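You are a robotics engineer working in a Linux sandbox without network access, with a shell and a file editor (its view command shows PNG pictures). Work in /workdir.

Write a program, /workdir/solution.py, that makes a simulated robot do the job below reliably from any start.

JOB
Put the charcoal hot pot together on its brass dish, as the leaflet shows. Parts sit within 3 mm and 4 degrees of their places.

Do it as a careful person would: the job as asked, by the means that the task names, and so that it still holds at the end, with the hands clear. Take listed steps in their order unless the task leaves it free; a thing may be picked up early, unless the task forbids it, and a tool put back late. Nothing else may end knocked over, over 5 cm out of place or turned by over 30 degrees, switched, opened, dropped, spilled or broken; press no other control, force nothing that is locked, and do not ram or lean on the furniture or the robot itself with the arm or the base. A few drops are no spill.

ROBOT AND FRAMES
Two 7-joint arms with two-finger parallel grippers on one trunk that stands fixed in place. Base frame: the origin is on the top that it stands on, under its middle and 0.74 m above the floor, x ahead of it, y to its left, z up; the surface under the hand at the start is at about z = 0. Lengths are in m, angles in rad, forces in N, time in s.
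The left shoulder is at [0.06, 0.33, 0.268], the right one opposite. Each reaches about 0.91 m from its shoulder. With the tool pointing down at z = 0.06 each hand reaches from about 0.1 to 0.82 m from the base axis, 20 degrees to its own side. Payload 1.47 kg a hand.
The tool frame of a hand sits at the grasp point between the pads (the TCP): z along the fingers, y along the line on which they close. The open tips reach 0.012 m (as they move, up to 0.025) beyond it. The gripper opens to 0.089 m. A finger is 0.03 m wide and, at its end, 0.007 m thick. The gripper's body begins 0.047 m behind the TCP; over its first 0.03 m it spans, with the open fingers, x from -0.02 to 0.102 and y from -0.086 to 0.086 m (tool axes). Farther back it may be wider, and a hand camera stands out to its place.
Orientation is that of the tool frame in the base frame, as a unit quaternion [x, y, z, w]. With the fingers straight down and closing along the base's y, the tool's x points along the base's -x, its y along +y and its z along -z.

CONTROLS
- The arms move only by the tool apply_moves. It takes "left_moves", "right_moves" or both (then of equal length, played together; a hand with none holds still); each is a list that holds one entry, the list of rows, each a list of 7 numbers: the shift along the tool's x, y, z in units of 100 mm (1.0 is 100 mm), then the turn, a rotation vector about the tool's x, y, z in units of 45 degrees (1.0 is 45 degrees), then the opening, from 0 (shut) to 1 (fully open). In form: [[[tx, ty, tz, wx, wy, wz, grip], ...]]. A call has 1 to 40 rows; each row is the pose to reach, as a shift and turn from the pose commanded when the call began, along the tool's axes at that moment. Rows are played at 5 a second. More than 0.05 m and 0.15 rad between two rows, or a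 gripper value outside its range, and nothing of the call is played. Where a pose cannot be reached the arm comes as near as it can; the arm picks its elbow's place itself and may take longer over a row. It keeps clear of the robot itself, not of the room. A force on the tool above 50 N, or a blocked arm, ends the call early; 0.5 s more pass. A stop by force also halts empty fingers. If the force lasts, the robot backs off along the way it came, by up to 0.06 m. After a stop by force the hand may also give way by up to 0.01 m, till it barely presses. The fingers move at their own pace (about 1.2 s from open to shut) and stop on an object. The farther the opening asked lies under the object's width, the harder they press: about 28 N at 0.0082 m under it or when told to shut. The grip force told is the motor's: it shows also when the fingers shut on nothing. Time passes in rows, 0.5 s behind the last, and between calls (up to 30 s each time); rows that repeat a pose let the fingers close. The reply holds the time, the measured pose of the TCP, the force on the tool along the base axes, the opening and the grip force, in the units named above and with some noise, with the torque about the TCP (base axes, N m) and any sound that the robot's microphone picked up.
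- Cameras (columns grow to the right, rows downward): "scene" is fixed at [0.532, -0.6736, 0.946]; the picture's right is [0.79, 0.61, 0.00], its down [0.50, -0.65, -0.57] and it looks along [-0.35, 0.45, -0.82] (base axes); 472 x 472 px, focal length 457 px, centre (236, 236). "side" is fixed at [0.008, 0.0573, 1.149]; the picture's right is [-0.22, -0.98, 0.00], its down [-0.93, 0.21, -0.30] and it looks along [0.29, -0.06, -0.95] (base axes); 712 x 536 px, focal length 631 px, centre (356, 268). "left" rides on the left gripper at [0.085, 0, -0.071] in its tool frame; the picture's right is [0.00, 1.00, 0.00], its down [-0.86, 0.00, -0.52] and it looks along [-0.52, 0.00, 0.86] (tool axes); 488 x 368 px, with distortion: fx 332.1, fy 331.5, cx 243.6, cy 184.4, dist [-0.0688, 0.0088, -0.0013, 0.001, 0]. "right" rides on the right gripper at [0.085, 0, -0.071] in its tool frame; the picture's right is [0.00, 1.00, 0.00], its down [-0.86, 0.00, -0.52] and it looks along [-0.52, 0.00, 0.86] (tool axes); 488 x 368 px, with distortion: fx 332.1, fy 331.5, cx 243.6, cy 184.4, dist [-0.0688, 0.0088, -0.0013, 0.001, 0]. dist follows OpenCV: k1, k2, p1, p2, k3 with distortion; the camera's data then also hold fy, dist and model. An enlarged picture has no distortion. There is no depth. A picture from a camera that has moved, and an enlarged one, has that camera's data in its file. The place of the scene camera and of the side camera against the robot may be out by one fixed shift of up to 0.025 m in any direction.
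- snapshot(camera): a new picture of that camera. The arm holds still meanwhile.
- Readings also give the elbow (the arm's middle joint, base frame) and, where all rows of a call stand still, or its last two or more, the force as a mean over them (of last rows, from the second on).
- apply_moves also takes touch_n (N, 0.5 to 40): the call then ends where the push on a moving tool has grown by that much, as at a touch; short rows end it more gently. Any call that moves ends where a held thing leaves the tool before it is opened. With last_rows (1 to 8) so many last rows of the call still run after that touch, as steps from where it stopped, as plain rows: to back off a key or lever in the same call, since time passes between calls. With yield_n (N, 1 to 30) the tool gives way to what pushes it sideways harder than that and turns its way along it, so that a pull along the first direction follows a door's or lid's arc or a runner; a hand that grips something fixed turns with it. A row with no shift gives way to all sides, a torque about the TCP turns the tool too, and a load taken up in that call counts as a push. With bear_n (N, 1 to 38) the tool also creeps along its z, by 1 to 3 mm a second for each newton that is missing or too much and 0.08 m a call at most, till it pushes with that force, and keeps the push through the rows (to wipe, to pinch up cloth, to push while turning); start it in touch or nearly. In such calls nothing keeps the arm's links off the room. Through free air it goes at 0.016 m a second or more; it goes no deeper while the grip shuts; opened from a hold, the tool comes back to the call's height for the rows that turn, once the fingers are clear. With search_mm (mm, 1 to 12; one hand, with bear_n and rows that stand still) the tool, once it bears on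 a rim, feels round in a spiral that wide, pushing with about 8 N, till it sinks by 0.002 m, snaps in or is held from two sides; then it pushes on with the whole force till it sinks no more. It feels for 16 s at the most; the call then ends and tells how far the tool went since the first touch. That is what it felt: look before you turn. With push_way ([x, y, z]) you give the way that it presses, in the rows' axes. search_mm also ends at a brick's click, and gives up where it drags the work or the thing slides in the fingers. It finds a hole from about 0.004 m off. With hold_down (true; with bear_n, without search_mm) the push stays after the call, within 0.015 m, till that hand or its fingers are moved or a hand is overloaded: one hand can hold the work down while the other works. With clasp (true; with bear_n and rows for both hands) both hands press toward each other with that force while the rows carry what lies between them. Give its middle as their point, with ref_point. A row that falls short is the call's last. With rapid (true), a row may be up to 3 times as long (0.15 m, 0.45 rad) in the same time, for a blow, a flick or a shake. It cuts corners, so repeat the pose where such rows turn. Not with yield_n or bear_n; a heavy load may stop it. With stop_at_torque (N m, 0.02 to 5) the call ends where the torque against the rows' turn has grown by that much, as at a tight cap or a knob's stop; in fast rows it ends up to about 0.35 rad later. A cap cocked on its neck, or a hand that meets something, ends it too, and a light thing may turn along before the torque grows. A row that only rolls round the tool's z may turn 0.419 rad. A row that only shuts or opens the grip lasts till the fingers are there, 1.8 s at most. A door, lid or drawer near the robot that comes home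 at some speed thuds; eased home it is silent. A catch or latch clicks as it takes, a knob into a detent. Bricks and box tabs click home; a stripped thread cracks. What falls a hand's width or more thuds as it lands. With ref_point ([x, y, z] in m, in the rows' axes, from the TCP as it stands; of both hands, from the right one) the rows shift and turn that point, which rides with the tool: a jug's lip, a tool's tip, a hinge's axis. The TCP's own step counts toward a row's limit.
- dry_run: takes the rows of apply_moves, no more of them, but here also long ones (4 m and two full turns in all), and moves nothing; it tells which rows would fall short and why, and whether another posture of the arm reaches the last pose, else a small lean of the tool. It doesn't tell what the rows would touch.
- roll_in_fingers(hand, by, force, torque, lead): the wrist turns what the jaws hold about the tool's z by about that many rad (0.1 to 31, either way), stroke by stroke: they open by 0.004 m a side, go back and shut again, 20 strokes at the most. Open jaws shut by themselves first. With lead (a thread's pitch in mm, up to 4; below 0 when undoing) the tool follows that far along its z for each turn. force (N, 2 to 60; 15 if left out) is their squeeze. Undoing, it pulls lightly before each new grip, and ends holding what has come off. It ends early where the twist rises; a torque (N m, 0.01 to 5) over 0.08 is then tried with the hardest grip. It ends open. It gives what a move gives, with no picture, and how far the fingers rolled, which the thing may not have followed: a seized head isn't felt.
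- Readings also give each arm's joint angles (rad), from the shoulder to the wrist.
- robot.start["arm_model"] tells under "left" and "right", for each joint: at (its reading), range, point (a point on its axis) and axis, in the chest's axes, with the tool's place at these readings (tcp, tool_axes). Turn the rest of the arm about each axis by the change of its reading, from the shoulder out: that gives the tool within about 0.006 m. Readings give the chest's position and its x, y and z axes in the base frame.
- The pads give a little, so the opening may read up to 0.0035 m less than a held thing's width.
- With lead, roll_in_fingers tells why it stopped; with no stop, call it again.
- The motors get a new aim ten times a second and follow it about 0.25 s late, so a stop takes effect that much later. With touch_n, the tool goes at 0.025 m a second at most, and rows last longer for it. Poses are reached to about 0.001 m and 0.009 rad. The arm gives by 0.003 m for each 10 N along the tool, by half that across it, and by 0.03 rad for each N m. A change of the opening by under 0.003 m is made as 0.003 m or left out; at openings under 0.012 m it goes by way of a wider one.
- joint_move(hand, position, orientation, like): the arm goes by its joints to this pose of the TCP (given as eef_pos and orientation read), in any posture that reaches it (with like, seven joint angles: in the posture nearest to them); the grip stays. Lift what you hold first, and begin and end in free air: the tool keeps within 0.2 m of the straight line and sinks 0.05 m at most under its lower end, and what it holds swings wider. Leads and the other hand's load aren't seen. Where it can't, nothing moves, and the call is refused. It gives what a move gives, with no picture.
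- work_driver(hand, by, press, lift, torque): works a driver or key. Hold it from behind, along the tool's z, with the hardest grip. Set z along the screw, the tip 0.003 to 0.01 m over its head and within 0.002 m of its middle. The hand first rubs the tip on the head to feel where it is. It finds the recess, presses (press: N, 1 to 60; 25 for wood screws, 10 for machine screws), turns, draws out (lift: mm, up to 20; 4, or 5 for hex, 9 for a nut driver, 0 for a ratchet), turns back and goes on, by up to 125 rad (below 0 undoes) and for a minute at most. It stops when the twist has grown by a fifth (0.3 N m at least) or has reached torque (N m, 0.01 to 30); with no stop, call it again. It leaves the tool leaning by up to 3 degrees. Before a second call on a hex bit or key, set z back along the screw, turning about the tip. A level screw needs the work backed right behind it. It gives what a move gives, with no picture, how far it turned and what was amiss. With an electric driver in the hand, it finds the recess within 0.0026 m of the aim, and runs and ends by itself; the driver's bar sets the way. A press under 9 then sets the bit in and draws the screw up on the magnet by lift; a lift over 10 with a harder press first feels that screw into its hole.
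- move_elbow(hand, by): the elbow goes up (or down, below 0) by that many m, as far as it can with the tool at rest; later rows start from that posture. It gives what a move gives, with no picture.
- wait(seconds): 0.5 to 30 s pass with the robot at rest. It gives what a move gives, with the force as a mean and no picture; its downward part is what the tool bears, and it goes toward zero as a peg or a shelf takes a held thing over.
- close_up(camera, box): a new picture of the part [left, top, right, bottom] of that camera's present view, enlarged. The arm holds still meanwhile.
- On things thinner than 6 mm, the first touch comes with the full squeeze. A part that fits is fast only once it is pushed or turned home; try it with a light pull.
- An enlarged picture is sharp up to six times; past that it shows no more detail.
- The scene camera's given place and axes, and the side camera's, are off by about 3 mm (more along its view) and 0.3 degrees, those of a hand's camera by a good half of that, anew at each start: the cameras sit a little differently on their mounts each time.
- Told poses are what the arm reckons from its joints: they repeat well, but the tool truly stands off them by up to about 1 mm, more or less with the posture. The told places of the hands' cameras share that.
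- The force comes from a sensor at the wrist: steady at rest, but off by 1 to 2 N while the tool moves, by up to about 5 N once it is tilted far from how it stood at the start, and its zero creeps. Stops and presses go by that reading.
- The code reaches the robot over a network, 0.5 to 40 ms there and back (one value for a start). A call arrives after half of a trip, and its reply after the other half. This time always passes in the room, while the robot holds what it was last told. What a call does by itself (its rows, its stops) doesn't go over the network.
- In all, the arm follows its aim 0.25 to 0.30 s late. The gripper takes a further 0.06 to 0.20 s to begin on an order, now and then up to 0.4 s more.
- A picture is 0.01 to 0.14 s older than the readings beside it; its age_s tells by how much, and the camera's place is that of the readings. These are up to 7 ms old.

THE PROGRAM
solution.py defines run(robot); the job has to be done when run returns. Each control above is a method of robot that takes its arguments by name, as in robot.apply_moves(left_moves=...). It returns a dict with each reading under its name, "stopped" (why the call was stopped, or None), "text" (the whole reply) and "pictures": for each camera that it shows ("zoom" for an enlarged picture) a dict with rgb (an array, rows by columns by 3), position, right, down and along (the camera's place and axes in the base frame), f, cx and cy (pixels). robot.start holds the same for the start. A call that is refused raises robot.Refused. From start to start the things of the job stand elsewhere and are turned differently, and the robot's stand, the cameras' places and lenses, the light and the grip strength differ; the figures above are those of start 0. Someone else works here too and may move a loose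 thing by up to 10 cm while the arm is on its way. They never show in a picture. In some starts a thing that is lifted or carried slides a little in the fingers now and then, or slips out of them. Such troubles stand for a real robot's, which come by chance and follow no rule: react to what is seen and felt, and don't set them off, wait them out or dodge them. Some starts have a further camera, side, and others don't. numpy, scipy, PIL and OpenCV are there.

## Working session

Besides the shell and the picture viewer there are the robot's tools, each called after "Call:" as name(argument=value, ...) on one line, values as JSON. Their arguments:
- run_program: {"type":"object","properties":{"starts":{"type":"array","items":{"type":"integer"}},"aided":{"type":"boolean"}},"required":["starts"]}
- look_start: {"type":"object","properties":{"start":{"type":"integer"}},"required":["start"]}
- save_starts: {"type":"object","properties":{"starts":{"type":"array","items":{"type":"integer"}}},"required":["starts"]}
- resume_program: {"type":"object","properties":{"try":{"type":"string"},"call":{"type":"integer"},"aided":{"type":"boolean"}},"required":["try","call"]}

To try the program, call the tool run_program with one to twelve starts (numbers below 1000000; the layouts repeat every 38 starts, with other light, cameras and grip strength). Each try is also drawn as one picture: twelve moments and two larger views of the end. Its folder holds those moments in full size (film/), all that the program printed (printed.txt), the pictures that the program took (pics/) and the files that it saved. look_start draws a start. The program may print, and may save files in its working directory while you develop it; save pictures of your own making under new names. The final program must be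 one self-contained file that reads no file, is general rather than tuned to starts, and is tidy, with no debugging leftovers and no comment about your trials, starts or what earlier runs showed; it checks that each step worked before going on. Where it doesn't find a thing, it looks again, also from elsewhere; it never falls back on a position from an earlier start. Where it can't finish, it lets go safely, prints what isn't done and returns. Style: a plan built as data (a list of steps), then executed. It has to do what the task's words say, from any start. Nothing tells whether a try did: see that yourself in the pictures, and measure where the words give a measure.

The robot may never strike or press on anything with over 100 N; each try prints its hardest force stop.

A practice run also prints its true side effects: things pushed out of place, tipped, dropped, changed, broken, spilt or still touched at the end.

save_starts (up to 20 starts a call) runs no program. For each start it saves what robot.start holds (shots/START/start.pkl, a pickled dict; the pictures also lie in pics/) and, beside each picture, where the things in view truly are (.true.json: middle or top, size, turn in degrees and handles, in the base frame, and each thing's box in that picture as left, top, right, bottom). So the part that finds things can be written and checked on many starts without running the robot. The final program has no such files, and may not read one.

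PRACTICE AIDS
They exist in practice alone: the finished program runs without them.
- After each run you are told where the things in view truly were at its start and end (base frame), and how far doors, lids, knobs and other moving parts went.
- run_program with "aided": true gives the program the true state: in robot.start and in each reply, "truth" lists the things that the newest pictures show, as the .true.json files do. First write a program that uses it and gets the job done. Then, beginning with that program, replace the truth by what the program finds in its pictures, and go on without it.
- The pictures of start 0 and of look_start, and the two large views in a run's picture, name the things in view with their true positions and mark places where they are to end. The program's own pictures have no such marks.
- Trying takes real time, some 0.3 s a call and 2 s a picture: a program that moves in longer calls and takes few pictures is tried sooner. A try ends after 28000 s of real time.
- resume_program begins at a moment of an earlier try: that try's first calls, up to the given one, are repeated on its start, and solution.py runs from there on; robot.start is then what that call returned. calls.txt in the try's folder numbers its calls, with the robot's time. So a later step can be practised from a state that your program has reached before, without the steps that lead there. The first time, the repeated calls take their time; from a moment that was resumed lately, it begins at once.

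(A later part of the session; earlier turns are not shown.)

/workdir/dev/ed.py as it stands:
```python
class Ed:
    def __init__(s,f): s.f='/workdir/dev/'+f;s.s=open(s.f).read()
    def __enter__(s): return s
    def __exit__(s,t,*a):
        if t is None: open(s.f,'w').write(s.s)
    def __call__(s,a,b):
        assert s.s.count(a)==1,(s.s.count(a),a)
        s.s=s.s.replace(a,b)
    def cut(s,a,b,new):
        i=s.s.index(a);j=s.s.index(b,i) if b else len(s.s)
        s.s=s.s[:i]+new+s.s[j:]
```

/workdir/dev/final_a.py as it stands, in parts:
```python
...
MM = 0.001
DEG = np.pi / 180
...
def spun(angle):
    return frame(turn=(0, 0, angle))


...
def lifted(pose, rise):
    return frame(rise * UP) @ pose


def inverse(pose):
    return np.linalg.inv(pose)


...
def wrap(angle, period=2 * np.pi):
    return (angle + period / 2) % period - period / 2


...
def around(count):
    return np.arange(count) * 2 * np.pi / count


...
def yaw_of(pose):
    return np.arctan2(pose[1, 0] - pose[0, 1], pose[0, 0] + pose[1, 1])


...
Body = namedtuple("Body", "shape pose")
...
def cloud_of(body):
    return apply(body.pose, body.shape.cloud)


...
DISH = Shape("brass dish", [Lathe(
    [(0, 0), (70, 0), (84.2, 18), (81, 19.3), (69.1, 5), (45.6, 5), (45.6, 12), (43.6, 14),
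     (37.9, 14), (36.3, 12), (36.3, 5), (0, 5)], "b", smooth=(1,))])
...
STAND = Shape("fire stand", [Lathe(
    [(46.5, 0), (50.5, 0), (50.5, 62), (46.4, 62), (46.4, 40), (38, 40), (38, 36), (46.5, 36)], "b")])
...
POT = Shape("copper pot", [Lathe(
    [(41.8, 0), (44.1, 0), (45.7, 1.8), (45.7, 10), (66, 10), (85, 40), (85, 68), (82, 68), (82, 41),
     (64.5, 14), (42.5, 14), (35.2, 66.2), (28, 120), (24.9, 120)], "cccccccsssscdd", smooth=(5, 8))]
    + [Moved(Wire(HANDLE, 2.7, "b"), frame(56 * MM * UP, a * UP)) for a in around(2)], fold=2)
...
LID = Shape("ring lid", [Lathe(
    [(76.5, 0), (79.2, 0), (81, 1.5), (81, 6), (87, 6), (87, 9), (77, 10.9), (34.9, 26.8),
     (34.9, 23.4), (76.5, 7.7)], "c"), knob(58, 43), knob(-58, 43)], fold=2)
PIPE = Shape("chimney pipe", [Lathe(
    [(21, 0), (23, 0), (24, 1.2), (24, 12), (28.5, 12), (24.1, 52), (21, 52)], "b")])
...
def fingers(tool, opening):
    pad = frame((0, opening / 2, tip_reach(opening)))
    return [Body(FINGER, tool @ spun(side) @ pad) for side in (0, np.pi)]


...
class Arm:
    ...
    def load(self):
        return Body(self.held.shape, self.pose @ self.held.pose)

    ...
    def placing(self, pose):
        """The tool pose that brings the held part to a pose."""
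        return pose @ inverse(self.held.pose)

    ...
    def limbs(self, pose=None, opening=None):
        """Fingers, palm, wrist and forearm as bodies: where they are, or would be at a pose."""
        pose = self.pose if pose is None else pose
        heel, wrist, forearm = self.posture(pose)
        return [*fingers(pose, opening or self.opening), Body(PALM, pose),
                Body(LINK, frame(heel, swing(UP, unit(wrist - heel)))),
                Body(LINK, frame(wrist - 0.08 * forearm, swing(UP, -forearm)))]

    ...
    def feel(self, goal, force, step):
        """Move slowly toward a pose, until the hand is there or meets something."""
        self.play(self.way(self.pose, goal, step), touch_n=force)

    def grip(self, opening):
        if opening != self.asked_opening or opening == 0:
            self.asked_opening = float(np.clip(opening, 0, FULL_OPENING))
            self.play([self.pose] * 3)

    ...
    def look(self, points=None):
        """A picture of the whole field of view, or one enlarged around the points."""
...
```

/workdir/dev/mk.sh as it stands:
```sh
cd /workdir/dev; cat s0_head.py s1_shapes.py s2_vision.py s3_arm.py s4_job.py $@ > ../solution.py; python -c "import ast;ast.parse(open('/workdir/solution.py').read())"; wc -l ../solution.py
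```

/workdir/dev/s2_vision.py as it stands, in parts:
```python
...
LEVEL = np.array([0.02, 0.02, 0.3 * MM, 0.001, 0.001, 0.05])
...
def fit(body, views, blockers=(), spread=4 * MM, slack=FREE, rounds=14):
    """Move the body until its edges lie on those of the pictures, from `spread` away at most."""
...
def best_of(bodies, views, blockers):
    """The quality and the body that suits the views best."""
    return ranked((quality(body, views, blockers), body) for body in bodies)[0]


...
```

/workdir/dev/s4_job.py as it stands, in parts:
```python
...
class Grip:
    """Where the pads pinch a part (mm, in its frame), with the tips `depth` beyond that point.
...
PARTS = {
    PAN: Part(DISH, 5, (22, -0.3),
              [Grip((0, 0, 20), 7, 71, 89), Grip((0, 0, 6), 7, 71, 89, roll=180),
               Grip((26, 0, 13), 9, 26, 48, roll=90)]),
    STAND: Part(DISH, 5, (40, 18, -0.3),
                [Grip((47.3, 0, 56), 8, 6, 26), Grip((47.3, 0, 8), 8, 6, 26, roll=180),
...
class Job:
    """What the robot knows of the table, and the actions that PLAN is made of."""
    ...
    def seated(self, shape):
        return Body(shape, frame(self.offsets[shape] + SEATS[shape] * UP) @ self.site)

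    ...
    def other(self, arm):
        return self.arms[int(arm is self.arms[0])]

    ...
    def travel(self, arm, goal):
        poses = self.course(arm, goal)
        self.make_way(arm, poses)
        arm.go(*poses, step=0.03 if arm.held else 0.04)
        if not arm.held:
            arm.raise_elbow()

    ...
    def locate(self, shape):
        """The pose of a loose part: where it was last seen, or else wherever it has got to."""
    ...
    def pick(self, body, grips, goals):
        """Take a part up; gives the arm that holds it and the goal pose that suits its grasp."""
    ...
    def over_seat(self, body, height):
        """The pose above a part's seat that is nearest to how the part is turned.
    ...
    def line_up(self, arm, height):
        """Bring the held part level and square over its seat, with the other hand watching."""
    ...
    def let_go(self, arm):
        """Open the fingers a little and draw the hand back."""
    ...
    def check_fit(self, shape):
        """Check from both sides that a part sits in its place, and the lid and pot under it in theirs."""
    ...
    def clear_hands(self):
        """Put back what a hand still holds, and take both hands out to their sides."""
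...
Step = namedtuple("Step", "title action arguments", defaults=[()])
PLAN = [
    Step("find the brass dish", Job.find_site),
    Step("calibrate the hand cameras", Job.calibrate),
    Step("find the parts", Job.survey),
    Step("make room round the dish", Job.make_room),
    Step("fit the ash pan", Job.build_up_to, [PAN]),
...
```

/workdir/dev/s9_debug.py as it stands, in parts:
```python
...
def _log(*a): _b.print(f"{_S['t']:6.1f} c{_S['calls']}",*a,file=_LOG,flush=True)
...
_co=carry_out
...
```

```bash
cd /workdir/runs && for d in 02[2468]_*; do [ -f $d/log.txt ] && echo "$d $(grep 'relate ring lid' $d/log.txt | sed 's/.*relate ring lid//; s/yaw.*//' | tail -4 | tr -s ' ' | tr '\n' '|')"; done | cut -c1-200
```

```text
022_start39  [-0.4 0.5 0. ] tilt 0.1 | [-0.4 0.5 0. ] tilt 0.1 | [-0.4 0.5 0.1] tilt 0.1 | [-0.6 0.2 -0. ] tilt 0.2 |
022_start41 
022_start42  [ 1.1 0.2 15.5] tilt 0.5 | [-0.6 -0.6 0. ] tilt 0.2 | [-0.7 -0.8 0.1] tilt 0.3 | [-0.6 -0.7 0.3] tilt 0.3 |
022_start45  [-0.4 -0.2 15.7] tilt 0.3 | [1.5 0.3 0.1] tilt 0.1 | [1.6 0.4 0.3] tilt 0.0 | [1.6 0.4 0.3] tilt 0.1 |
022_start47  [-0.6 0.3 15.9] tilt 0.1 | [-0.3 1.5 0.2] tilt 0.1 | [-0.2 1.6 0.4] tilt 0.1 | [-0.2 1.7 0.5] tilt 0.1 |
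022_start50  [-0.5 0. 0.1] tilt 0.2 | [-0.5 0. 0.1] tilt 0.2 | [-0.6 0. 0.2] tilt 0.2 | [-0.8 -0. 0.3] tilt 0.2 |
022_start51  [ 0.3 -0.1 15.8] tilt 0.2 | [-0.6 0.3 0.1] tilt 0.2 | [-0.6 0.3 0.3] tilt 0.2 | [-0.9 0.6 0.9] tilt 0.1 |
022_start54  [ 0.3 0.9 15.4] tilt 0.2 | [-0.2 0.2 -0.1] tilt 0.0 | [-0.2 0.1 0.2] tilt 0.0 | [-0.3 0.2 0.5] tilt 0.1 |
022_start55  [-0.4 0. 16.6] tilt 0.0 | [ 0.2 -1. 0.1] tilt 0.1 | [ 0.4 -1.1 0.3] tilt 0.1 | [ 0.4 -1.1 0.4] tilt 0.1 |
022_start57 
024_start41  [-0.1 0.1 15.8] tilt 0.3 | [0.5 1.1 0.4] tilt 0.1 | [0.7 0.9 0.3] tilt 0.0 | [0.7 0.8 0.5] tilt 0.1 |
024_start59  [-0.2 -0.8 16.1] tilt 0.1 | [0.3 0.4 0.1] tilt 0.0 | [0.3 0.3 0.2] tilt 0.1 | [0.3 0.3 0.3] tilt 0.1 |
024_start60  [ 0.2 -0. 15.8] tilt 0.1 | [-0.7 0.6 0. ] tilt 0.1 | [-0.8 0.6 0.1] tilt 0.1 | [-1.3 0.4 0.4] tilt 0.1 |
024_start61  [-0.7 -0.5 0.1] tilt 0.1 | [-0.7 -0.5 0.1] tilt 0.1 | [-0.8 -0.6 0.2] tilt 0.1 | [-0.7 -0.5 0.2] tilt 0.1 |
024_start63  [-0.4 0.2 70. ] tilt 0.3 | [ 0.1 -0.1 16.1] tilt 0.3 | [ 0.1 -0.6 0. ] tilt 0.0 |
024_start77  [ 0.5 -1.9 0.1] tilt 0.1 | [ 0.5 -1.9 0.1] tilt 0.2 | [ 0.7 -1.6 0.3] tilt 0.1 | [ 1. -1.3 0.7] tilt 0.1 |
024_start86  [ 0.1 -2.2 0.1] tilt 0.1 | [ 0.1 -2.2 0.1] tilt 0.1 | [ 0.1 -2.1 0.4] tilt 0.1 | [ 0.1 -2.2 0.3] tilt 0.1 |
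024_start89 
026_start115  [ 0. 1.4 16.6] tilt 0.2 | [-0.1 0. 0.1] tilt 0.2 | [-0. 0.1 0.2] tilt 0.2 | [ 0.1 -0.3 0.2] tilt 0.2 |
026_start127  [-0. -0.2 15.8] tilt 0.1 | [-0.4 -0.3 0. ] tilt 0.1 | [-0.1 0.2 0. ] tilt 0.2 | [-0.1 -0.1 0.3] tilt 0.1 |
026_start78  [-0.8 0.4 16. ] tilt 0.2 | [-0.4 0.1 -0. ] tilt 0.3 | [0.2 0.3 0.2] tilt 0.2 | [-0. 0. 0.2] tilt 0.3 |
026_start79  [ 0.3 0. 15.8] tilt 0.1 | [-0.2 0.7 0.1] tilt 0.2 | [0.1 0.2 0.2] tilt 0.1 | [0.1 0.4 0.6] tilt 0.2 |
026_start81  [ 0.2 -0.2 16. ] tilt 0.3 | [-0.2 0.2 0. ] tilt 0.2 | [ 2.7 -0.3 0.1] tilt 0.2 | [-0.1 -0. 0.3] tilt 0.2 |
026_start85  [-0.6 -0.9 16.1] tilt 0.5 | [-0.1 0.4 0.1] tilt 0.1 | [ 0.1 -0. 0.3] tilt 0.1 | [ 0. -0.2 0.3] tilt 0.1 |
026_start93  [-0.4 -0.1 15.7] tilt 0.7 | [-0.4 -0.1 0. ] tilt 0.1 | [-0. -0.2 -0.1] tilt 0.1 | [ 0.1 0.1 -0. ] tilt 0.1 |
026_start96  [-0.1 -0.1 15.6] tilt 0.4 | [-0.7 -0.2 0.2] tilt 0.2 | [ 0.1 -0.1 0.1] tilt 0.1 | [-0.1 0. 0.1] tilt 0.2 |
028_start153  [ 0.3 -0.6 16.3] tilt 0.1 | [0.3 0.2 0.1] tilt 0.1 | [0.2 0.2 0.4] tilt 0.1 | [0.1 0.1 0.7] tilt 0.0 |
028_start155  [ 0.3 -0.2 16.6] tilt 0.1 | [-0.5 -0.1 0. ] tilt 0.2 | [0.1 0.1 0.3] tilt 0.1 | [ 0.3 -0.1 0.3] tilt 0.2 |
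028_start157  [-0.4 -0.6 16. ] tilt 0.3 | [ 0.2 -0.5 -0. ] tilt 0.2 | [0. 0. 0.] tilt 0.1 | [ 0.1 -0.1 0.1] tilt 0.3 |
028_start158  [-0.8 -0.7 16. ] tilt 0.3 | [-0.6 1.4 0.1] tilt 0.2 | [-0.2 0. 0.1] tilt 0.2 | [-0.3 -0. 0.3] tilt 0.1 |
028_start159  [ 0.3 -0. 69.8] tilt 0.8 | [-1. -0.3 16. ] tilt 0.2 | [-1.2 -0.3 0.1] tilt 0.3 | [ 3.7 -2.1 5.7] tilt 5.4 |
028_start161  [ 0.4 -0.8 15.2] tilt 0.5 | [ 0.9 -0.8 0. ] tilt 0.3 | [ 0.1 -0.1 0.2] tilt 0.2 | [ 0.2 -0.1 0.2] tilt 0.2 |
028_start166  [-0.3 0.2 15.2] tilt 0.2 | [-0.6 -0.2 0.1] tilt 0.3 | [-0.1 0.1 0.3] tilt 0.3 | [ 0.1 -0.4 0.3] tilt 0.3 |
028_start168  [ 0.5 0.3 15.5] tilt 0.2 | [-0.1 -0.4 0.2] tilt 0.2 | [ 0. -0.1 0.4] tilt 0.2 | [0.1 0.1 0.4] tilt 0.2 |
```

```bash
cd /workdir/dev && python - <<'EOF'
from ed import Ed
with Ed('s4_job.py') as e:
    e('''              [Grip((58, 0, 35), 7, 17.5, 32), Grip((58, 0, 35), 7, 17.5, 24),
               Grip((78, 0, 5), 9, 10, 32, roll=101, spin=90),
''','''              [Grip((58, 0, 35), 7, 17.5, 24), Grip((78, 0, 5), 9, 10, 32, roll=101, spin=90),
''')
EOF
cat > x_lid.py <<'EOF'

def _m(job,arm,tag,h=0):
    w=job.other(arm);lid=Body(LID,lifted(job.seated(LID).pose,h))
    v=w.look(np.vstack([cloud_of(job.seated(s)) for s in (DISH,POT,PIPE)]));v.fingers+=arm.limbs()
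    st=[job.seated(s) for s in (DISH,STAND,POT)];out=[]
    if arm.held and arm.held.shape is PIPE: v.fingers.append(arm.load())
    for b in (st[0],st[2],lid):
        o=[x for x in st+[lid] if x.shape is not b.shape]
        q,f=best_of([fit(b,[v],o,s,LEVEL) for s in (1.2*MM,3*MM)],[v],o);out.append((q,inverse(job.site)@f.pose))
    d=out[0][1];k=np.sign((inverse(job.site)@arm.pose)[0,3])
    _log('EXP',_S['var'],tag,*[f"{n} {k*(p-d)[0,3]*1e3:.1f} {k*(p-d)[1,3]*1e3:.1f} {wrap(yaw_of(p),np.pi)/DEG:.1f} {q:.2f}" for n,(q,p) in zip(('pot','lid'),out[1:])],'F',*_S['last'][arm.name+'_ft_force'])
def _cycle(job,shape,h):
    _S['var']=f"{shape.name.split()[-1]} {h}"
    job.built.remove(shape);job.loose[shape]=job.seated(shape);job.tried.clear()
    seats=[job.seated(shape).pose@spun(t) for t in around(shape.fold or 12)]
    arm,seat=job.pick(job.locate(shape),PARTS[shape].grips[:1],lambda g:seats)
    top=PARTS[shape].halts[-2]*MM;held=shape is LID
    job.travel(arm,arm.placing(lifted(seat,PARTS[shape].halts[0]*MM)))
    if held: job.line_up(arm,.07);arm.feel(arm.placing(job.over_seat(arm.load(),top)),4,5*MM)
    job.line_up(arm,top);_m(job,arm,'top',top*held)
    arm.feel(arm.placing(job.over_seat(arm.load(),h*MM)),4,2*MM);_m(job,arm,'down',max(h,0)*MM*held)
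    arm.grip(max(arm.opening+7*MM,14*MM));_m(job,arm,'open')
    job.let_go(arm);_m(job,arm,'back')
    job.check_fit(shape)
def _exp(job,shape,hs):
    for h in hs:
        try: _cycle(job,shape,h)
        except Trouble as t:
            _log('EXPT',t)
            with suppress(Trouble): job.clear_hands()
            if not _co(job,Step('re',Job.build_up_to,[shape])): return
print=lambda *a:_log('PRINT',*a)
PLAN[12:]=[Step('exp lid',_exp,[LID,(1.8,.7,-.3)*3]),PLAN[12],Step('exp pipe',_exp,[PIPE,(1.5,4,0)*3]),PLAN[-1]]
EOF
sh mk.sh s9_debug.py x_lid.py; python -c "
from lib import *
print([s.title for s in PLAN[11:]])"
```

```text
1861 ../solution.py
['fit the ring lid', 'fit the chimney pipe', 'fit the damper cap', 'take the hands clear']
```

Call:
run_program(starts=[193,210,213,35,36,77,86,159], aided=true)

```text
start 193: the program ran to its end; ended at 2070 s after 1198 calls; force stops 1, the hardest at 50 N; side effects: none; picture: runs/034_start193/film.png
truly, at the start (base frame, m): brass dish middle [0.428, -0.203, 0.01], turned 98.0 degrees; ash pan middle [0.213, 0.086, 0.023], turned -178.0 degrees; brass fire stand middle [0.171, 0.222, 0.037], turned -100.0 degrees; iron grate middle [0.194, -0.36, 0.023], turned 165.0 degrees; charcoal briquette middle [0.336, 0.006, 0.03], turned 88.0 degrees; copper hot pot middle [0.394, 0.238, 0.07], turned 113.0 degrees; broth divider middle [0.171, -0.569, 0.026], turned 115.0 degrees; copper ring lid middle [0.471, -0.542, 0.032], turned -165.0 degrees; chimney pipe middle [0.483, 0.017, 0.036], turned 163.0 degrees; damper cap middle [0.442, -0.348, 0.027], turned 70.0 degrees; white board middle [0.361, 0.156, 0.005], turned -90.0 degrees; cream board middle [0.363, -0.494, 0.005], turned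 -91.0 degrees; hot pot leaflet middle [0.638, -0.196, 0.133], turned -90.0 degrees
truly, at the end (base frame, m): brass dish middle [0.428, -0.203, 0.01], turned 98.0 degrees; ash pan middle [0.428, -0.203, 0.018], turned -178.0 degrees; brass fire stand middle [0.428, -0.203, 0.036], turned 170.0 degrees; charcoal briquette middle [0.427, -0.204, 0.071], turned 110.0 degrees; copper hot pot middle [0.427, -0.204, 0.117], turned -7.0 degrees; broth divider middle [0.425, -0.222, 0.094], turned 167.0 degrees; copper ring lid middle [0.425, -0.203, 0.141], turned -7.0 degrees; chimney pipe middle [0.427, -0.204, 0.191], turned -172.0 degrees; damper cap middle [0.442, -0.348, 0.027], turned 70.0 degrees; white board middle [0.361, 0.156, 0.005], turned -90.0 degrees; cream board middle [0.363, -0.494, 0.005], turned -91.0 degrees; bamboo tray middle [0.528, 0.5, 0.011], turned -90.0 degrees
robot 2070s real 2479s cpu 412s pics 397

start 210: the program ran to its end; ended at 2305 s after 1296 calls; force stops 0; side effects: none; picture: runs/034_start210/film.png
truly, at the start (base frame, m): brass dish middle [0.296, -0.218, 0.01], turned -89.0 degrees; ash pan middle [0.138, -0.059, 0.02], turned 126.0 degrees; brass fire stand middle [0.208, 0.151, 0.041], turned -173.0 degrees; iron grate middle [0.105, -0.484, 0.02], turned -137.0 degrees; charcoal briquette middle [0.283, -0.062, 0.03], turned -170.0 degrees; copper hot pot middle [0.441, 0.146, 0.07], turned 167.0 degrees; broth divider middle [0.143, -0.671, 0.029], turned -128.0 degrees; copper ring lid middle [0.479, -0.592, 0.031], turned -164.0 degrees; chimney pipe middle [0.375, -0.039, 0.036], turned 52.0 degrees; damper cap middle [0.374, -0.382, 0.023], turned 54.0 degrees; hot pot leaflet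 middle [0.598, -0.242, 0.133], turned -89.0 degrees; white board middle [0.313, 0.09, 0.005], turned -90.0 degrees; cream board middle [0.31, -0.556, 0.005], turned -88.0 degrees
truly, at the end (base frame, m): brass dish middle [0.296, -0.218, 0.01], turned -89.0 degrees; ash pan middle [0.296, -0.218, 0.018], turned 68.0 degrees; brass fire stand middle [0.296, -0.217, 0.036], turned -172.0 degrees; iron grate middle [0.295, -0.217, 0.06], turned -53.0 degrees; charcoal briquette middle [0.295, -0.216, 0.071], turned -170.0 degrees; copper hot pot middle [0.296, -0.218, 0.117], turned -173.0 degrees; broth divider middle [0.299, -0.237, 0.094], turned -174.0 degrees; copper ring lid middle [0.295, -0.219, 0.141], turned -173.0 degrees; chimney pipe middle [0.296, -0.219, 0.191], turned 2.0 degrees; damper cap middle [0.374, -0.382, 0.023], turned 54.0 degrees; cream board middle [0.31, -0.556, 0.005], turned -88.0 degrees; white board middle [0.313, 0.09, 0.005], turned -90.0 degrees; bamboo tray middle [0.478, 0.45, 0.011], turned -90.0 degrees
robot 2305s real 2697s cpu 453s pics 429

start 213: the program ran to its end; ended at 1654 s after 986 calls; force stops 1, the hardest at 50 N; side effects: none; picture: runs/034_start213/film.png
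truly, at the start (base frame, m): brass dish middle [0.333, -0.186, 0.01], turned -101.0 degrees; ash pan middle [0.158, -0.011, 0.013], turned -25.0 degrees; brass fire stand middle [0.245, 0.244, 0.041], turned -80.0 degrees; iron grate middle [0.143, -0.442, 0.021], turned -72.0 degrees; charcoal briquette middle [0.327, -0.033, 0.026], turned 17.0 degrees; copper hot pot middle [0.462, 0.229, 0.07], turned 114.0 degrees; broth divider middle [0.215, -0.629, 0.029], turned 26.0 degrees; copper ring lid middle [0.479, -0.552, 0.032], turned -94.0 degrees; chimney pipe middle [0.481, 0.006, 0.036], turned -40.0 degrees; damper cap middle [0.32, -0.375, 0.027], turned 60.0 degrees; cream board middle [0.333, -0.474, 0.005], turned -88.0 degrees; white board middle [0.363, 0.14, 0.005], turned -90.0 degrees; hot pot leaflet middle [0.65, -0.202, 0.133], turned -91.0 degrees
truly, at the end (base frame, m): brass dish middle [0.333, -0.186, 0.01], turned -101.0 degrees; ash pan middle [0.332, -0.186, 0.018], turned -25.0 degrees; brass fire stand middle [0.334, -0.186, 0.036], turned -138.0 degrees; iron grate middle [0.334, -0.186, 0.06], turned 43.0 degrees; charcoal briquette middle [0.333, -0.186, 0.071], turned 99.0 degrees; copper hot pot middle [0.336, -0.186, 0.117], turned 40.0 degrees; broth divider middle [0.319, -0.188, 0.094], turned 100.0 degrees; copper ring lid middle [0.336, -0.188, 0.141], turned 42.0 degrees; chimney pipe middle [0.336, -0.187, 0.191], turned -53.0 degrees; damper cap middle [0.32, -0.375, 0.027], turned 60.0 degrees; white board middle [0.363, 0.14, 0.005], turned -90.0 degrees; cream board middle [0.333, -0.474, 0.005], turned -88.0 degrees; bamboo tray middle [0.528, 0.5, 0.011], turned -90.0 degrees
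robot 1654s real 2026s cpu 345s pics 345

start 35: the program ran to its end; ended at 2442 s after 1428 calls; force stops 1, the hardest at 50 N; side effects: none; picture: runs/034_start35/film.png
truly, at the start (base frame, m): brass dish middle [0.328, -0.19, 0.01], turned 51.0 degrees; ash pan middle [0.233, -0.013, 0.023], turned 163.0 degrees; brass fire stand middle [0.232, 0.184, 0.041], turned -45.0 degrees; iron grate middle [0.19, -0.425, 0.025], turned 61.0 degrees; charcoal briquette middle [0.369, 0.015, 0.03], turned 131.0 degrees; copper hot pot middle [0.427, 0.217, 0.07], turned -103.0 degrees; broth divider middle [0.149, -0.598, 0.029], turned -119.0 degrees; copper ring lid middle [0.418, -0.584, 0.032], turned 109.0 degrees; chimney pipe middle [0.473, 0.009, 0.036], turned -170.0 degrees; damper cap middle [0.413, -0.369, 0.027], turned 65.0 degrees; white board middle [0.349, 0.14, 0.005], turned -87.0 degrees; cream board middle [0.322, -0.496, 0.005], turned -85.0 degrees; hot pot leaflet middle [0.652, -0.149, 0.133], turned -90.0 degrees
truly, at the end (base frame, m): brass dish middle [0.328, -0.19, 0.01], turned 51.0 degrees; ash pan middle [0.329, -0.19, 0.018], turned 163.0 degrees; brass fire stand middle [0.328, -0.191, 0.036], turned -75.0 degrees; iron grate middle [0.327, -0.191, 0.06], turned 102.0 degrees; charcoal briquette middle [0.327, -0.191, 0.071], turned 115.0 degrees; copper hot pot middle [0.329, -0.19, 0.117], turned -75.0 degrees; broth divider middle [0.348, -0.187, 0.094], turned -74.0 degrees; copper ring lid middle [0.33, -0.19, 0.141], turned 105.0 degrees; chimney pipe middle [0.329, -0.19, 0.191], turned -130.0 degrees; damper cap middle [0.413, -0.369, 0.027], turned 65.0 degrees; white board middle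 [0.349, 0.14, 0.005], turned -87.0 degrees; cream board middle [0.322, -0.496, 0.005], turned -85.0 degrees; bamboo tray middle [0.528, 0.5, 0.011], turned -90.0 degrees
robot 2442s real 2864s cpu 523s pics 471

start 36: the program ran to its end; ended at 3085 s after 1686 calls; force stops 0; side effects: none; picture: runs/034_start36/film.png
truly, at the start (base frame, m): brass dish middle [0.397, 0.002, 0.01], turned -78.0 degrees; ash pan middle [0.257, 0.173, 0.022], turned 23.0 degrees; brass fire stand middle [0.186, 0.413, 0.039], turned 43.0 degrees; iron grate middle [0.157, -0.182, 0.021], turned 167.0 degrees; charcoal briquette middle [0.344, 0.257, 0.03], turned -79.0 degrees; copper hot pot middle [0.509, 0.355, 0.07], turned 1.0 degrees; broth divider middle [0.245, -0.363, 0.033], turned -96.0 degrees; copper ring lid middle [0.525, -0.373, 0.031], turned -56.0 degrees; chimney pipe middle [0.481, 0.183, 0.036], turned 32.0 degrees; damper cap middle [0.385, -0.176, 0.027], turned 114.0 degrees; hot pot leaflet middle [0.636, 0.036, 0.133], turned -90.0 degrees; white board middle [0.363, 0.34, 0.005], turned -90.0 degrees; cream board middle [0.353, -0.317, 0.005], turned -86.0 degrees
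truly, at the end (base frame, m): brass dish middle [0.397, 0.002, 0.01], turned -78.0 degrees; ash pan middle [0.397, 0.002, 0.018], turned 55.0 degrees; brass fire stand middle [0.398, 0.003, 0.036], turned -20.0 degrees; iron grate middle [0.398, 0.004, 0.06], turned 159.0 degrees; charcoal briquette middle [0.398, 0.004, 0.071], turned -82.0 degrees; copper hot pot middle [0.397, 0.003, 0.117], turned 162.0 degrees; broth divider middle [0.41, -0.01, 0.094], turned -140.0 degrees; copper ring lid middle [0.397, 0.003, 0.141], turned -20.0 degrees; chimney pipe middle [0.397, 0.004, 0.191], turned -27.0 degrees; damper cap middle [0.385, -0.176, 0.027], turned 114.0 degrees; white board middle [0.363, 0.34, 0.005], turned -90.0 degrees; cream board middle [0.353, -0.317, 0.005], turned -86.0 degrees; bamboo tray middle [0.528, 0.7, 0.011], turned -90.0 degrees
robot 3085s real 3280s cpu 599s pics 524

start 77: the program ran to its end; ended at 1645 s after 977 calls; force stops 1, the hardest at 50 N; side effects: none; picture: runs/034_start77/film.png
truly, at the start (base frame, m): brass dish middle [0.362, 0.119, 0.01], turned -64.0 degrees; ash pan middle [0.212, 0.341, 0.023], turned -39.0 degrees; brass fire stand middle [0.199, 0.538, 0.041], turned 82.0 degrees; iron grate middle [0.191, -0.135, 0.025], turned -162.0 degrees; charcoal briquette middle [0.357, 0.317, 0.03], turned -145.0 degrees; copper hot pot middle [0.475, 0.53, 0.07], turned -57.0 degrees; broth divider middle [0.236, -0.305, 0.033], turned 15.0 degrees; copper ring lid middle [0.47, -0.294, 0.031], turned -162.0 degrees; chimney pipe middle [0.488, 0.302, 0.036], turned 129.0 degrees; damper cap middle [0.315, -0.049, 0.027], turned 2.0 degrees; hot pot leaflet middle [0.647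, 0.114, 0.133], turned -90.0 degrees; white board middle [0.358, 0.457, 0.005], turned -89.0 degrees; cream board middle [0.339, -0.206, 0.005], turned -82.0 degrees
truly, at the end (base frame, m): brass dish middle [0.362, 0.119, 0.01], turned -64.0 degrees; ash pan middle [0.363, 0.12, 0.018], turned -69.0 degrees; brass fire stand middle [0.363, 0.12, 0.036], turned 51.0 degrees; iron grate middle [0.364, 0.12, 0.06], turned -159.0 degrees; charcoal briquette middle [0.364, 0.121, 0.071], turned 171.0 degrees; copper hot pot middle [0.362, 0.118, 0.117], turned -130.0 degrees; broth divider middle [0.359, 0.102, 0.094], turned 171.0 degrees; copper ring lid middle [0.362, 0.118, 0.141], turned 50.0 degrees; chimney pipe middle [0.363, 0.118, 0.191], turned 94.0 degrees; damper cap middle [0.315, -0.049, 0.027], turned 2.0 degrees; white board middle [0.358, 0.457, 0.005], turned -89.0 degrees; cream board middle [0.339, -0.206, 0.005], turned -82.0 degrees; bamboo tray middle [0.528, 0.8, 0.011], turned -90.0 degrees
robot 1645s real 2018s cpu 343s pics 345

start 86: the program ran to its end; ended at 2477 s after 1444 calls; force stops 1, the hardest at 50 N; side effects: none; picture: runs/034_start86/film.png
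truly, at the start (base frame, m): brass dish middle [0.312, -0.206, 0.01], turned -114.0 degrees; ash pan middle [0.152, -0.015, 0.013], turned -147.0 degrees; brass fire stand middle [0.224, 0.156, 0.041], turned 92.0 degrees; iron grate middle [0.219, -0.423, 0.025], turned -83.0 degrees; charcoal briquette middle [0.303, 0.029, 0.03], turned 139.0 degrees; copper hot pot middle [0.448, 0.236, 0.07], turned 91.0 degrees; broth divider middle [0.161, -0.585, 0.029], turned -130.0 degrees; copper ring lid middle [0.472, -0.595, 0.031], turned 133.0 degrees; chimney pipe middle [0.467, -0.009, 0.036], turned -34.0 degrees; damper cap middle [0.418, -0.378, 0.027], turned 3.0 degrees; hot pot leaflet middle [0.646, -0.165, 0.133], turned -90.0 degrees; white board middle [0.36, 0.142, 0.005], turned -91.0 degrees; cream board middle [0.335, -0.51, 0.005], turned -83.0 degrees
truly, at the end (base frame, m): brass dish middle [0.312, -0.206, 0.01], turned -114.0 degrees; ash pan middle [0.313, -0.205, 0.018], turned -147.0 degrees; brass fire stand middle [0.312, -0.204, 0.036], turned 61.0 degrees; iron grate middle [0.312, -0.203, 0.06], turned -28.0 degrees; charcoal briquette middle [0.312, -0.203, 0.071], turned 118.0 degrees; copper hot pot middle [0.312, -0.206, 0.117], turned 61.0 degrees; broth divider middle [0.327, -0.195, 0.094], turned -59.0 degrees; copper ring lid middle [0.312, -0.205, 0.141], turned 62.0 degrees; chimney pipe middle [0.313, -0.205, 0.191], turned -28.0 degrees; damper cap middle [0.418, -0.378, 0.027], turned 3.0 degrees; white board middle [0.36, 0.142, 0.005], turned -91.0 degrees; cream board middle [0.335, -0.51, 0.005], turned -83.0 degrees; bamboo tray middle [0.528, 0.5, 0.011], turned -90.0 degrees
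robot 2477s real 2852s cpu 511s pics 474

start 159: the program ran to its end; ended at 2340 s after 1287 calls; force stops 1, the hardest at 50 N; side effects: none; picture: runs/034_start159/film.png
truly, at the start (base frame, m): brass dish middle [0.4, -0.05, 0.01], turned 74.0 degrees; ash pan middle [0.199, 0.15, 0.022], turned 36.0 degrees; brass fire stand middle [0.222, 0.337, 0.041], turned -130.0 degrees; iron grate middle [0.273, -0.225, 0.025], turned 173.0 degrees; charcoal briquette middle [0.304, 0.108, 0.03], turned 28.0 degrees; copper hot pot middle [0.513, 0.33, 0.07], turned -150.0 degrees; broth divider middle [0.245, -0.43, 0.033], turned -169.0 degrees; copper ring lid middle [0.46, -0.481, 0.031], turned 79.0 degrees; chimney pipe middle [0.46, 0.126, 0.036], turned -176.0 degrees; damper cap middle [0.421, -0.271, 0.027], turned -86.0 degrees; hot pot leaflet middle [0.649, -0.114, 0.133], turned -90.0 degrees; white board middle [0.363, 0.24, 0.005], turned -90.0 degrees; cream board middle [0.357, -0.367, 0.005], turned -89.0 degrees
truly, at the end (base frame, m): brass dish middle [0.4, -0.05, 0.01], turned 74.0 degrees; ash pan middle [0.401, -0.05, 0.018], turned 62.0 degrees; brass fire stand middle [0.4, -0.049, 0.036], turned 78.0 degrees; iron grate middle [0.4, -0.048, 0.06], turned -163.0 degrees; charcoal briquette middle [0.4, -0.049, 0.071], turned -43.0 degrees; copper hot pot middle [0.399, -0.051, 0.117], turned -104.0 degrees; broth divider middle [0.406, -0.069, 0.094], turned -161.0 degrees; copper ring lid middle [0.4, -0.051, 0.141], turned -104.0 degrees; chimney pipe middle [0.399, -0.05, 0.191], turned -158.0 degrees; damper cap middle [0.421, -0.271, 0.027], turned -86.0 degrees; cream board middle [0.357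, -0.367, 0.005], turned -89.0 degrees; white board middle [0.363, 0.24, 0.005], turned -90.0 degrees; bamboo tray middle [0.528, 0.6, 0.011], turned -90.0 degrees
robot 2340s real 2646s cpu 466s pics 405
```

```bash
cd /workdir/dev && cp final_a.py ../solution.py && cat > e5.py <<'EOF'
import glob,sys,collections,numpy as np
np.set_printoptions(precision=1,suppress=True,linewidth=200)
C=collections.defaultdict(list)
for f in sorted(glob.glob(f'/workdir/runs/{sys.argv[1]}_*/log.txt')):
    cur={};stop=''
    for l in open(f):
        w=l.split()
        if 'feel' in w and 'top' in cur and 'down' not in cur: stop='F50' if 'force' in l[-70:] or '50' in l[-50:] else 'touch' if 'stopped' in l else ''
        if 'EXP' in w:
            w=w[w.index('EXP')+1:];tag=w[2]
            if tag=='top': cur={}
            cur[tag]=np.array([float(x) for x in w[4:8]+w[9:13]+w[14:17]])
            if tag=='back' and len(cur)==4: C[w[0]+' '+w[1]].append((f.split('/')[3][9:],stop,cur))
for k,v in C.items():
    print(k,len(v),'stops',collections.Counter(s for _,s,_ in v))
    for a,b in (('top','down'),('down','open'),('open','back')):
        print('  lid',a,b,np.sort([np.hypot(*(c[b]-c[a])[4:6]) for _,_,c in v]))
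    print('  pot all',np.sort([np.hypot(*(c['back']-c['top'])[0:2]) for _,_,c in v]))
    print('  lid end',np.sort([np.hypot(*(c['back'])[4:6]) for _,_,c in v]))
    for r,s,c in v:
        if np.hypot(*(c['back']-c['top'])[4:6])>1.5 or s=='F50': print('    ',r,s,*[c[t][4:8] for t in ('top','down','open')],'F',c['down'][8:]-c['top'][8:])
EOF
python e5.py 034; grep -h "EXPT\|PRINT" ../runs/034*/log.txt | sed 's/^ *[0-9.]* c[0-9]* //; s/row [0-9]*//' | cut -c1-130 | sort | uniq -c | sort -rn
```

```text
lid 1.8 23 stops Counter({'': 23})
  lid top down [0.3 0.3 0.4 0.7 0.7 0.9 1.  1.1 1.1 1.2 1.2 1.3 1.5 1.5 1.5 1.6 1.6 1.7 1.8 2.  2.1 2.1 2.5]
  lid down open [0.1 0.1 0.1 0.2 0.2 0.3 0.4 0.4 0.4 0.4 0.5 0.5 0.5 0.6 0.6 0.6 0.6 0.8 0.9 0.9 1.  1.2 1.8]
  lid open back [0.  0.  0.  0.  0.  0.  0.  0.  0.  0.  0.  0.  0.  0.  0.1 0.1 0.1 0.1 0.1 0.1 0.1 0.1 0.1]
  pot all [0.  0.  0.1 0.1 0.1 0.1 0.1 0.1 0.1 0.1 0.2 0.2 0.3 0.3 0.3 0.4 0.4 0.4 0.4 0.6 0.6 0.6 2.1]
  lid end [0.2 0.3 0.5 0.5 0.8 0.8 0.9 0.9 0.9 1.  1.  1.1 1.2 1.5 1.5 1.5 1.6 1.7 2.  2.2 2.5 3.2 3.3]
     193  [-1.2  1.3 -0.6  0.7] [ 0.   0.3 -0.6  0.6] [ 0.3  0.1 -0.1  0.7] F [0.  0.  0.1]
     213  [-2.5  1.7 -0.2  0.7] [-1.4  2.4 -0.   0.7] [-1.   2.   0.1  0.7] F [ 0.3  0.1 -0.1]
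     35  [ 2.   0.2 -0.1  0.7] [ 0.   0.9 -0.1  0.6] [0.4 0.8 0.1 0.6] F [0.2 0.  0.1]
     35  [-0.6 -0.3  0.2  0.7] [ 1.3  0.3 -0.5  0.7] [ 0.8  0.4 -0.2  0.7] F [-0.1 -0.1  0.2]
     36  [ 0.7 -0.5 -0.6  0.7] [ 1.3 -2.9  0.1  0.7] [ 1.8 -2.6  0.   0.7] F [ 0.   0.2 -0.1]
     86  [-0.8  0.6 -0.2  0.8] [-0.3 -0.8 -0.3  0.8] [-0.2 -0.9 -0.3  0.8] F [-0.2 -0.2  0.3]
     86  [-1.8 -1.9  0.3  0.8] [ 0.1 -1.1 -0.5  0.7] [-0.5 -1.2 -0.3  0.8] F [ 0.1 -0.1  0.1]
     86  [-1.1 -2.7 -0.1  0.8] [-0.7 -2.1  0.1  0.7] [-1.7 -0.6  0.   0.8] F [ 0.1 -0.1  0.1]
lid 0.7 24 stops Counter({'': 24})
  lid top down [0.3 0.3 0.4 0.5 0.6 0.6 0.6 0.7 0.8 0.8 0.9 1.1 1.1 1.1 1.1 1.1 1.1 1.2 1.2 1.3 1.6 1.6 1.7 1.8]
  lid down open [0.  0.1 0.1 0.2 0.2 0.2 0.3 0.3 0.3 0.3 0.3 0.3 0.4 0.4 0.4 0.5 0.5 0.5 0.8 0.9 0.9 0.9 1.1 3.3]
  lid open back [0.  0.  0.  0.  0.  0.  0.  0.  0.  0.  0.  0.  0.1 0.1 0.1 0.1 0.1 0.1 0.1 0.1 0.1 0.1 0.1 0.6]
  pot all [0.  0.  0.1 0.1 0.1 0.1 0.1 0.1 0.1 0.2 0.2 0.2 0.2 0.2 0.2 0.3 0.3 0.3 0.4 0.5 0.5 0.8 0.8 1.1]
  lid end [0.4 0.6 0.6 0.6 0.7 0.7 0.7 0.8 0.9 1.  1.  1.2 1.2 1.3 1.4 1.4 1.4 1.6 1.8 1.9 2.2 2.3 2.5 3.5]
     210  [ 1.9  1.6 -0.5  0.7] [0.6 0.4 0.1 0.7] [0.6 0.1 0.2 0.7] F [-0.4  0.2 -0.3]
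     213  [ 2.4 -1.   0.1  0.7] [ 1.6 -0.9 -0.3  0.7] [ 0.7 -0.2  0.1  0.7] F [ 0.1 -0.1 -0.1]
     213  [-1.9  3.7 -0.5  0.7] [-1.4  2.6  0.   0.7] [-1.2  2.2  0.3  0.7] F [0.  0.1 0.1]
     36  [-0.9 -0.6 -0.7  0.7] [ 0.3 -1.8 -0.1  0.6] [ 0.4 -1.6 -0.1  0.7] F [-0.1  0.1  0.2]
     86  [0.7 1.6 0.2 0.7] [0.5 1.1 0.4 0.7] [-2.8  0.8 -1.3  0.4] F [ 0.  -0.1  0.3]
lid -0.3 24 stops Counter({'': 21, 'F50': 3})
  lid top down [0.2 0.3 0.3 0.4 0.4 0.6 0.7 0.8 0.8 0.8 0.9 1.  1.1 1.1 1.2 1.3 1.3 1.5 1.6 1.7 2.  2.  2.4 3.5]
  lid down open [0.  0.  0.  0.1 0.1 0.2 0.2 0.3 0.3 0.4 0.4 0.4 0.8 0.9 0.9 1.1 1.1 1.5 1.6 2.4 2.9 3.  3.2 5.4]
  lid open back [0.  0.  0.  0.  0.  0.  0.  0.  0.  0.  0.  0.  0.  0.  0.  0.1 0.1 0.1 0.1 0.1 0.1 0.1 0.2 1.3]
  pot all [0.  0.  0.1 0.2 0.2 0.4 0.4 0.4 0.4 0.5 0.6 0.6 0.6 0.6 0.7 0.8 1.  1.1 1.6 1.6 1.8 2.  2.4 3.4]
  lid end [0.2 0.4 0.6 0.6 0.8 0.9 1.  1.2 1.4 1.4 1.6 1.9 1.9 1.9 2.  2.4 2.8 3.  3.1 3.2 3.4 3.7 4.  4.3]
     193  [-0.3 -0.9 -0.5  0.7] [ 1.6 -0.2  0.3  0.7] [ 1.6 -0.4 -0.   0.7] F [0.1 0.2 0.9]
     210  [-0.8 -1.  -0.6  0.7] [ 0.1 -2.  -0.1  0.7] [ 3.2  2.4 -4.   0.7] F [-0.6  0.   2.7]
     210  [-1.   0.3 -0.3  0.6] [-1.1  0.7 -0.   0.7] [-1.6  3.  -5.4  0.7] F [ 0.  -0.2  1.3]
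     213  [-2.4  0.6  0.2  0.7] [-2.2  0.8 -0.   0.7] [-2.2  3.7 -1.7  0.7] F [ 0.5 -0.1  1.7]
     213 F50 [-1.4  3.5 -0.1  0.7] [ 1.8  4.8 -1.2  0.6] [-0.6  3.  -0.2  0.7] F [ 0.3  0.2 -0.2]
     35 F50 [-1.  -0.1  0.   0.6] [-2.7  1.6 -0.2  0.7] [-2.8  2.5 -0.2  0.7] F [0.  0.1 0. ]
     35 F50 [-1.5  0.   0.6  0.7] [-1.8  0.2  0.1  0.6] [-1.  -0.2  0.1  0.7] F [-0.3  0.3  0. ]
     36  [-0.3 -0.6 -0.6  0.7] [ 0.1 -2.1 -0.5  0.6] [ 0.  -2.4 -0.   0.6] F [-0.1 -0.1  0.3]
     86  [0.5 0.9 0.2 0.7] [0.4 1.2 0.2 0.7] [ 0.5  2.8 -0.8  0.7] F [0.1 0.7 1.9]
     86  [-1.1 -0.3  0.1  0.7] [ 0.1 -0.2  0.6  0.7] [-3.1  0.2 -1.2  0.4] F [-0.2  0.4  1.7]
pipe 1.5 22 stops Counter({'': 21, 'F50': 1})
  lid top down [0.  0.  0.  0.  0.  0.  0.  0.  0.  0.  0.  0.  0.  0.  0.  0.1 0.1 0.1 1.3 1.3 1.4 2.5]
  lid down open [0.  0.  0.  0.  0.  0.  0.  0.  0.  0.  0.  0.  0.  0.  0.  0.1 0.1 0.1 0.1 1.1 1.3 2.5]
  lid open back [0.  0.  0.  0.  0.  0.  0.  0.  0.  0.  0.  0.  0.1 0.1 0.1 0.1 0.2 0.8 2.5 2.6 2.8 6.3]
  pot all [0.  0.1 0.1 0.1 0.1 0.2 0.2 0.2 0.2 0.2 0.2 0.3 0.4 0.4 0.4 0.6 0.8 2.5 2.6 2.6 2.9 3. ]
  lid end [0.1 0.6 0.6 0.7 0.7 0.8 1.1 1.1 1.3 1.3 1.3 1.4 2.4 2.6 2.8 2.9 2.9 3.1 3.2 3.3 3.4 3.6]
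     193  [ 0.6 -3.1 -0.   0.7] [ 0.6 -3.1 -0.1  0.7] [ 0.6 -3.1 -0.1  0.7] F [ 0.3  0.5 -0.2]
     35 F50 [ 2.5 -1.2  0.2  0.7] [ 2.5 -1.2  0.2  0.7] [ 2.5 -1.2  0.2  0.7] F [0.1 0.1 0.7]
     35  [0.4 1.3 0.2 0.7] [0.4 1.3 0.2 0.7] [0.4 1.3 0.2 0.7] F [0.2 0.1 0.1]
     77  [-0.8 -0.9 -0.1  0.7] [-0.9 -0.9 -0.1  0.7] [-0.8 -1.  -0.1  0.7] F [-0.7  0.2  0.1]
     77  [-0.9 -0.9 -0.1  0.7] [ 0.9  0.9 -0.1  0.7] [-0.9 -0.9 -0.1  0.7] F [-0.5  0.5 -0.2]
pipe 4 22 stops Counter({'': 22})
  lid top down [0.  0.  0.  0.  0.  0.  0.  0.  0.  0.1 0.1 0.1 0.1 0.1 0.1 0.1 0.2 0.2 2.6 2.6 4.8 4.9]
  lid down open [0.  0.  0.  0.  0.  0.  0.  0.  0.  0.  0.  0.1 0.1 0.1 0.1 0.1 0.1 0.1 0.1 0.1 0.2 4.8]
  lid open back [0.  0.  0.  0.  0.  0.  0.  0.  0.  0.  0.  0.  0.  0.1 0.1 0.1 0.1 0.1 0.1 2.4 2.5 4.9]
  pot all [0.  0.  0.1 0.1 0.1 0.1 0.2 0.2 0.2 0.2 0.3 0.3 0.4 0.5 0.6 0.6 0.7 0.9 1.6 2.5 2.6 5.8]
  lid end [0.6 0.7 0.7 0.8 1.1 1.1 1.2 1.3 1.3 1.3 1.3 1.4 1.9 2.4 2.5 2.5 3.1 3.2 3.2 3.3 3.4 4.6]
     35  [ 1.2 -0.   0.1  0.7] [ 1.2 -0.   0.1  0.7] [ 1.2 -0.   0.1  0.7] F [0.1 0.  0.3]
     36  [-0.1  2.4 -0.1  0.6] [ 0.1 -2.4 -0.1  0.6] [ 0.1 -2.4 -0.1  0.6] F [0.1 0.1 0.1]
     36  [ 1.5 -2.  -0.1  0.7] [-2.   1.4 -0.2  0.7] [ 1.5 -1.9 -0.2  0.7] F [ 0.  -0.2  0.3]
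     77  [ 0.9  0.9 -0.1  0.7] [-0.9 -1.  -0.   0.7] [-0.9 -0.9 -0.   0.7] F [-0.2 -0.2  0. ]
pipe 0 21 stops Counter({'': 19, 'F50': 2})
  lid top down [0.  0.  0.  0.  0.  0.  0.  0.  0.  0.  0.  0.1 0.1 0.1 0.1 0.1 0.1 0.4 1.4 4.  4.8]
  lid down open [0.  0.  0.  0.  0.  0.  0.  0.  0.  0.  0.1 0.1 0.1 0.1 0.1 0.1 0.1 0.1 0.2 0.9 0.9]
  lid open back [0.  0.  0.  0.  0.  0.  0.  0.  0.  0.  0.  0.  0.1 0.1 0.1 0.1 0.1 0.8 1.3 6.1 6.9]
  pot all [0.  0.1 0.1 0.1 0.2 0.3 0.3 0.4 0.4 0.5 0.5 0.5 0.7 0.7 0.7 0.8 0.9 1.1 2.5 3.1 4.3]
  lid end [0.4 0.6 0.6 0.7 0.8 1.1 1.2 1.2 1.3 1.3 1.4 1.6 2.  2.5 2.6 2.8 2.9 3.1 3.3 3.4 3.4]
     193  [ 0.6 -3.1 -0.2  0.7] [ 0.6 -3.1 -0.1  0.7] [ 0.6 -3.  -0.1  0.7] F [1.  2.3 1. ]
     213  [ 0.9 -3.3  0.3  0.7] [ 1.  -3.3  0.3  0.7] [ 1.  -3.3  0.4  0.7] F [-0.1  0.   1. ]
     35  [-2.4  0.   0.2  0.3] [ 2.4 -0.1  0.2  0.3] [2.4 0.  0.2 0.3] F [-0.2 -0.1  1.6]
     35 F50 [ 1.2 -0.   0.1  0.7] [ 1.2 -0.   0.1  0.7] [ 1.2 -0.   0.1  0.7] F [-0.3 -0.4  1. ]
     36  [-0.6  1.9 -0.   0.7] [ 0.5 -1.9 -0.1  0.7] [ 0.5 -1.9 -0.1  0.7] F [0.  0.1 0. ]
     36 F50 [-2.6 -0.7 -0.1  0.7] [-2.6 -0.7 -0.1  0.7] [-2.4 -0.6 -0.   0.7] F [-0.1 -0.3  1.1]
     11 PRINT re: the chimney pipe does not sit in its place
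     10 EXPT the ring lid does not sit in its place
      8 PRINT The hot pot is put together.
      7 EXPT the copper pot does not sit in its place
      4 EXPT the chimney pipe does not sit in its place
      2 PRINT re: the ring lid does not sit in its place
      1 PRINT re: the ring lid has moved
      1 PRINT re: the left hand was stopped in  (left hand): the held thing left the tool; the commanded pose is now the measured one
      1 PRINT fit the ring lid: the right hand was stopped in  (right hand): the held thing left the tool; the commanded pose is now the m
      1 PRINT fit the copper pot: the left hand was stopped in  (left hand): the held thing left the tool; the commanded pose is now the m
      1 PRINT fit the copper pot: the copper pot does not sit in its place
      1 PRINT fit the chimney pipe: the chimney pipe does not sit in its place
      1 PRINT fit the charcoal briquette: the charcoal briquette has moved
      1 PRINT fit the broth divider: the broth divider has moved
      1 EXPT the right hand was stopped in  (right hand): the force on the tool passed its limit at 50 N (the readings are from after the 
```

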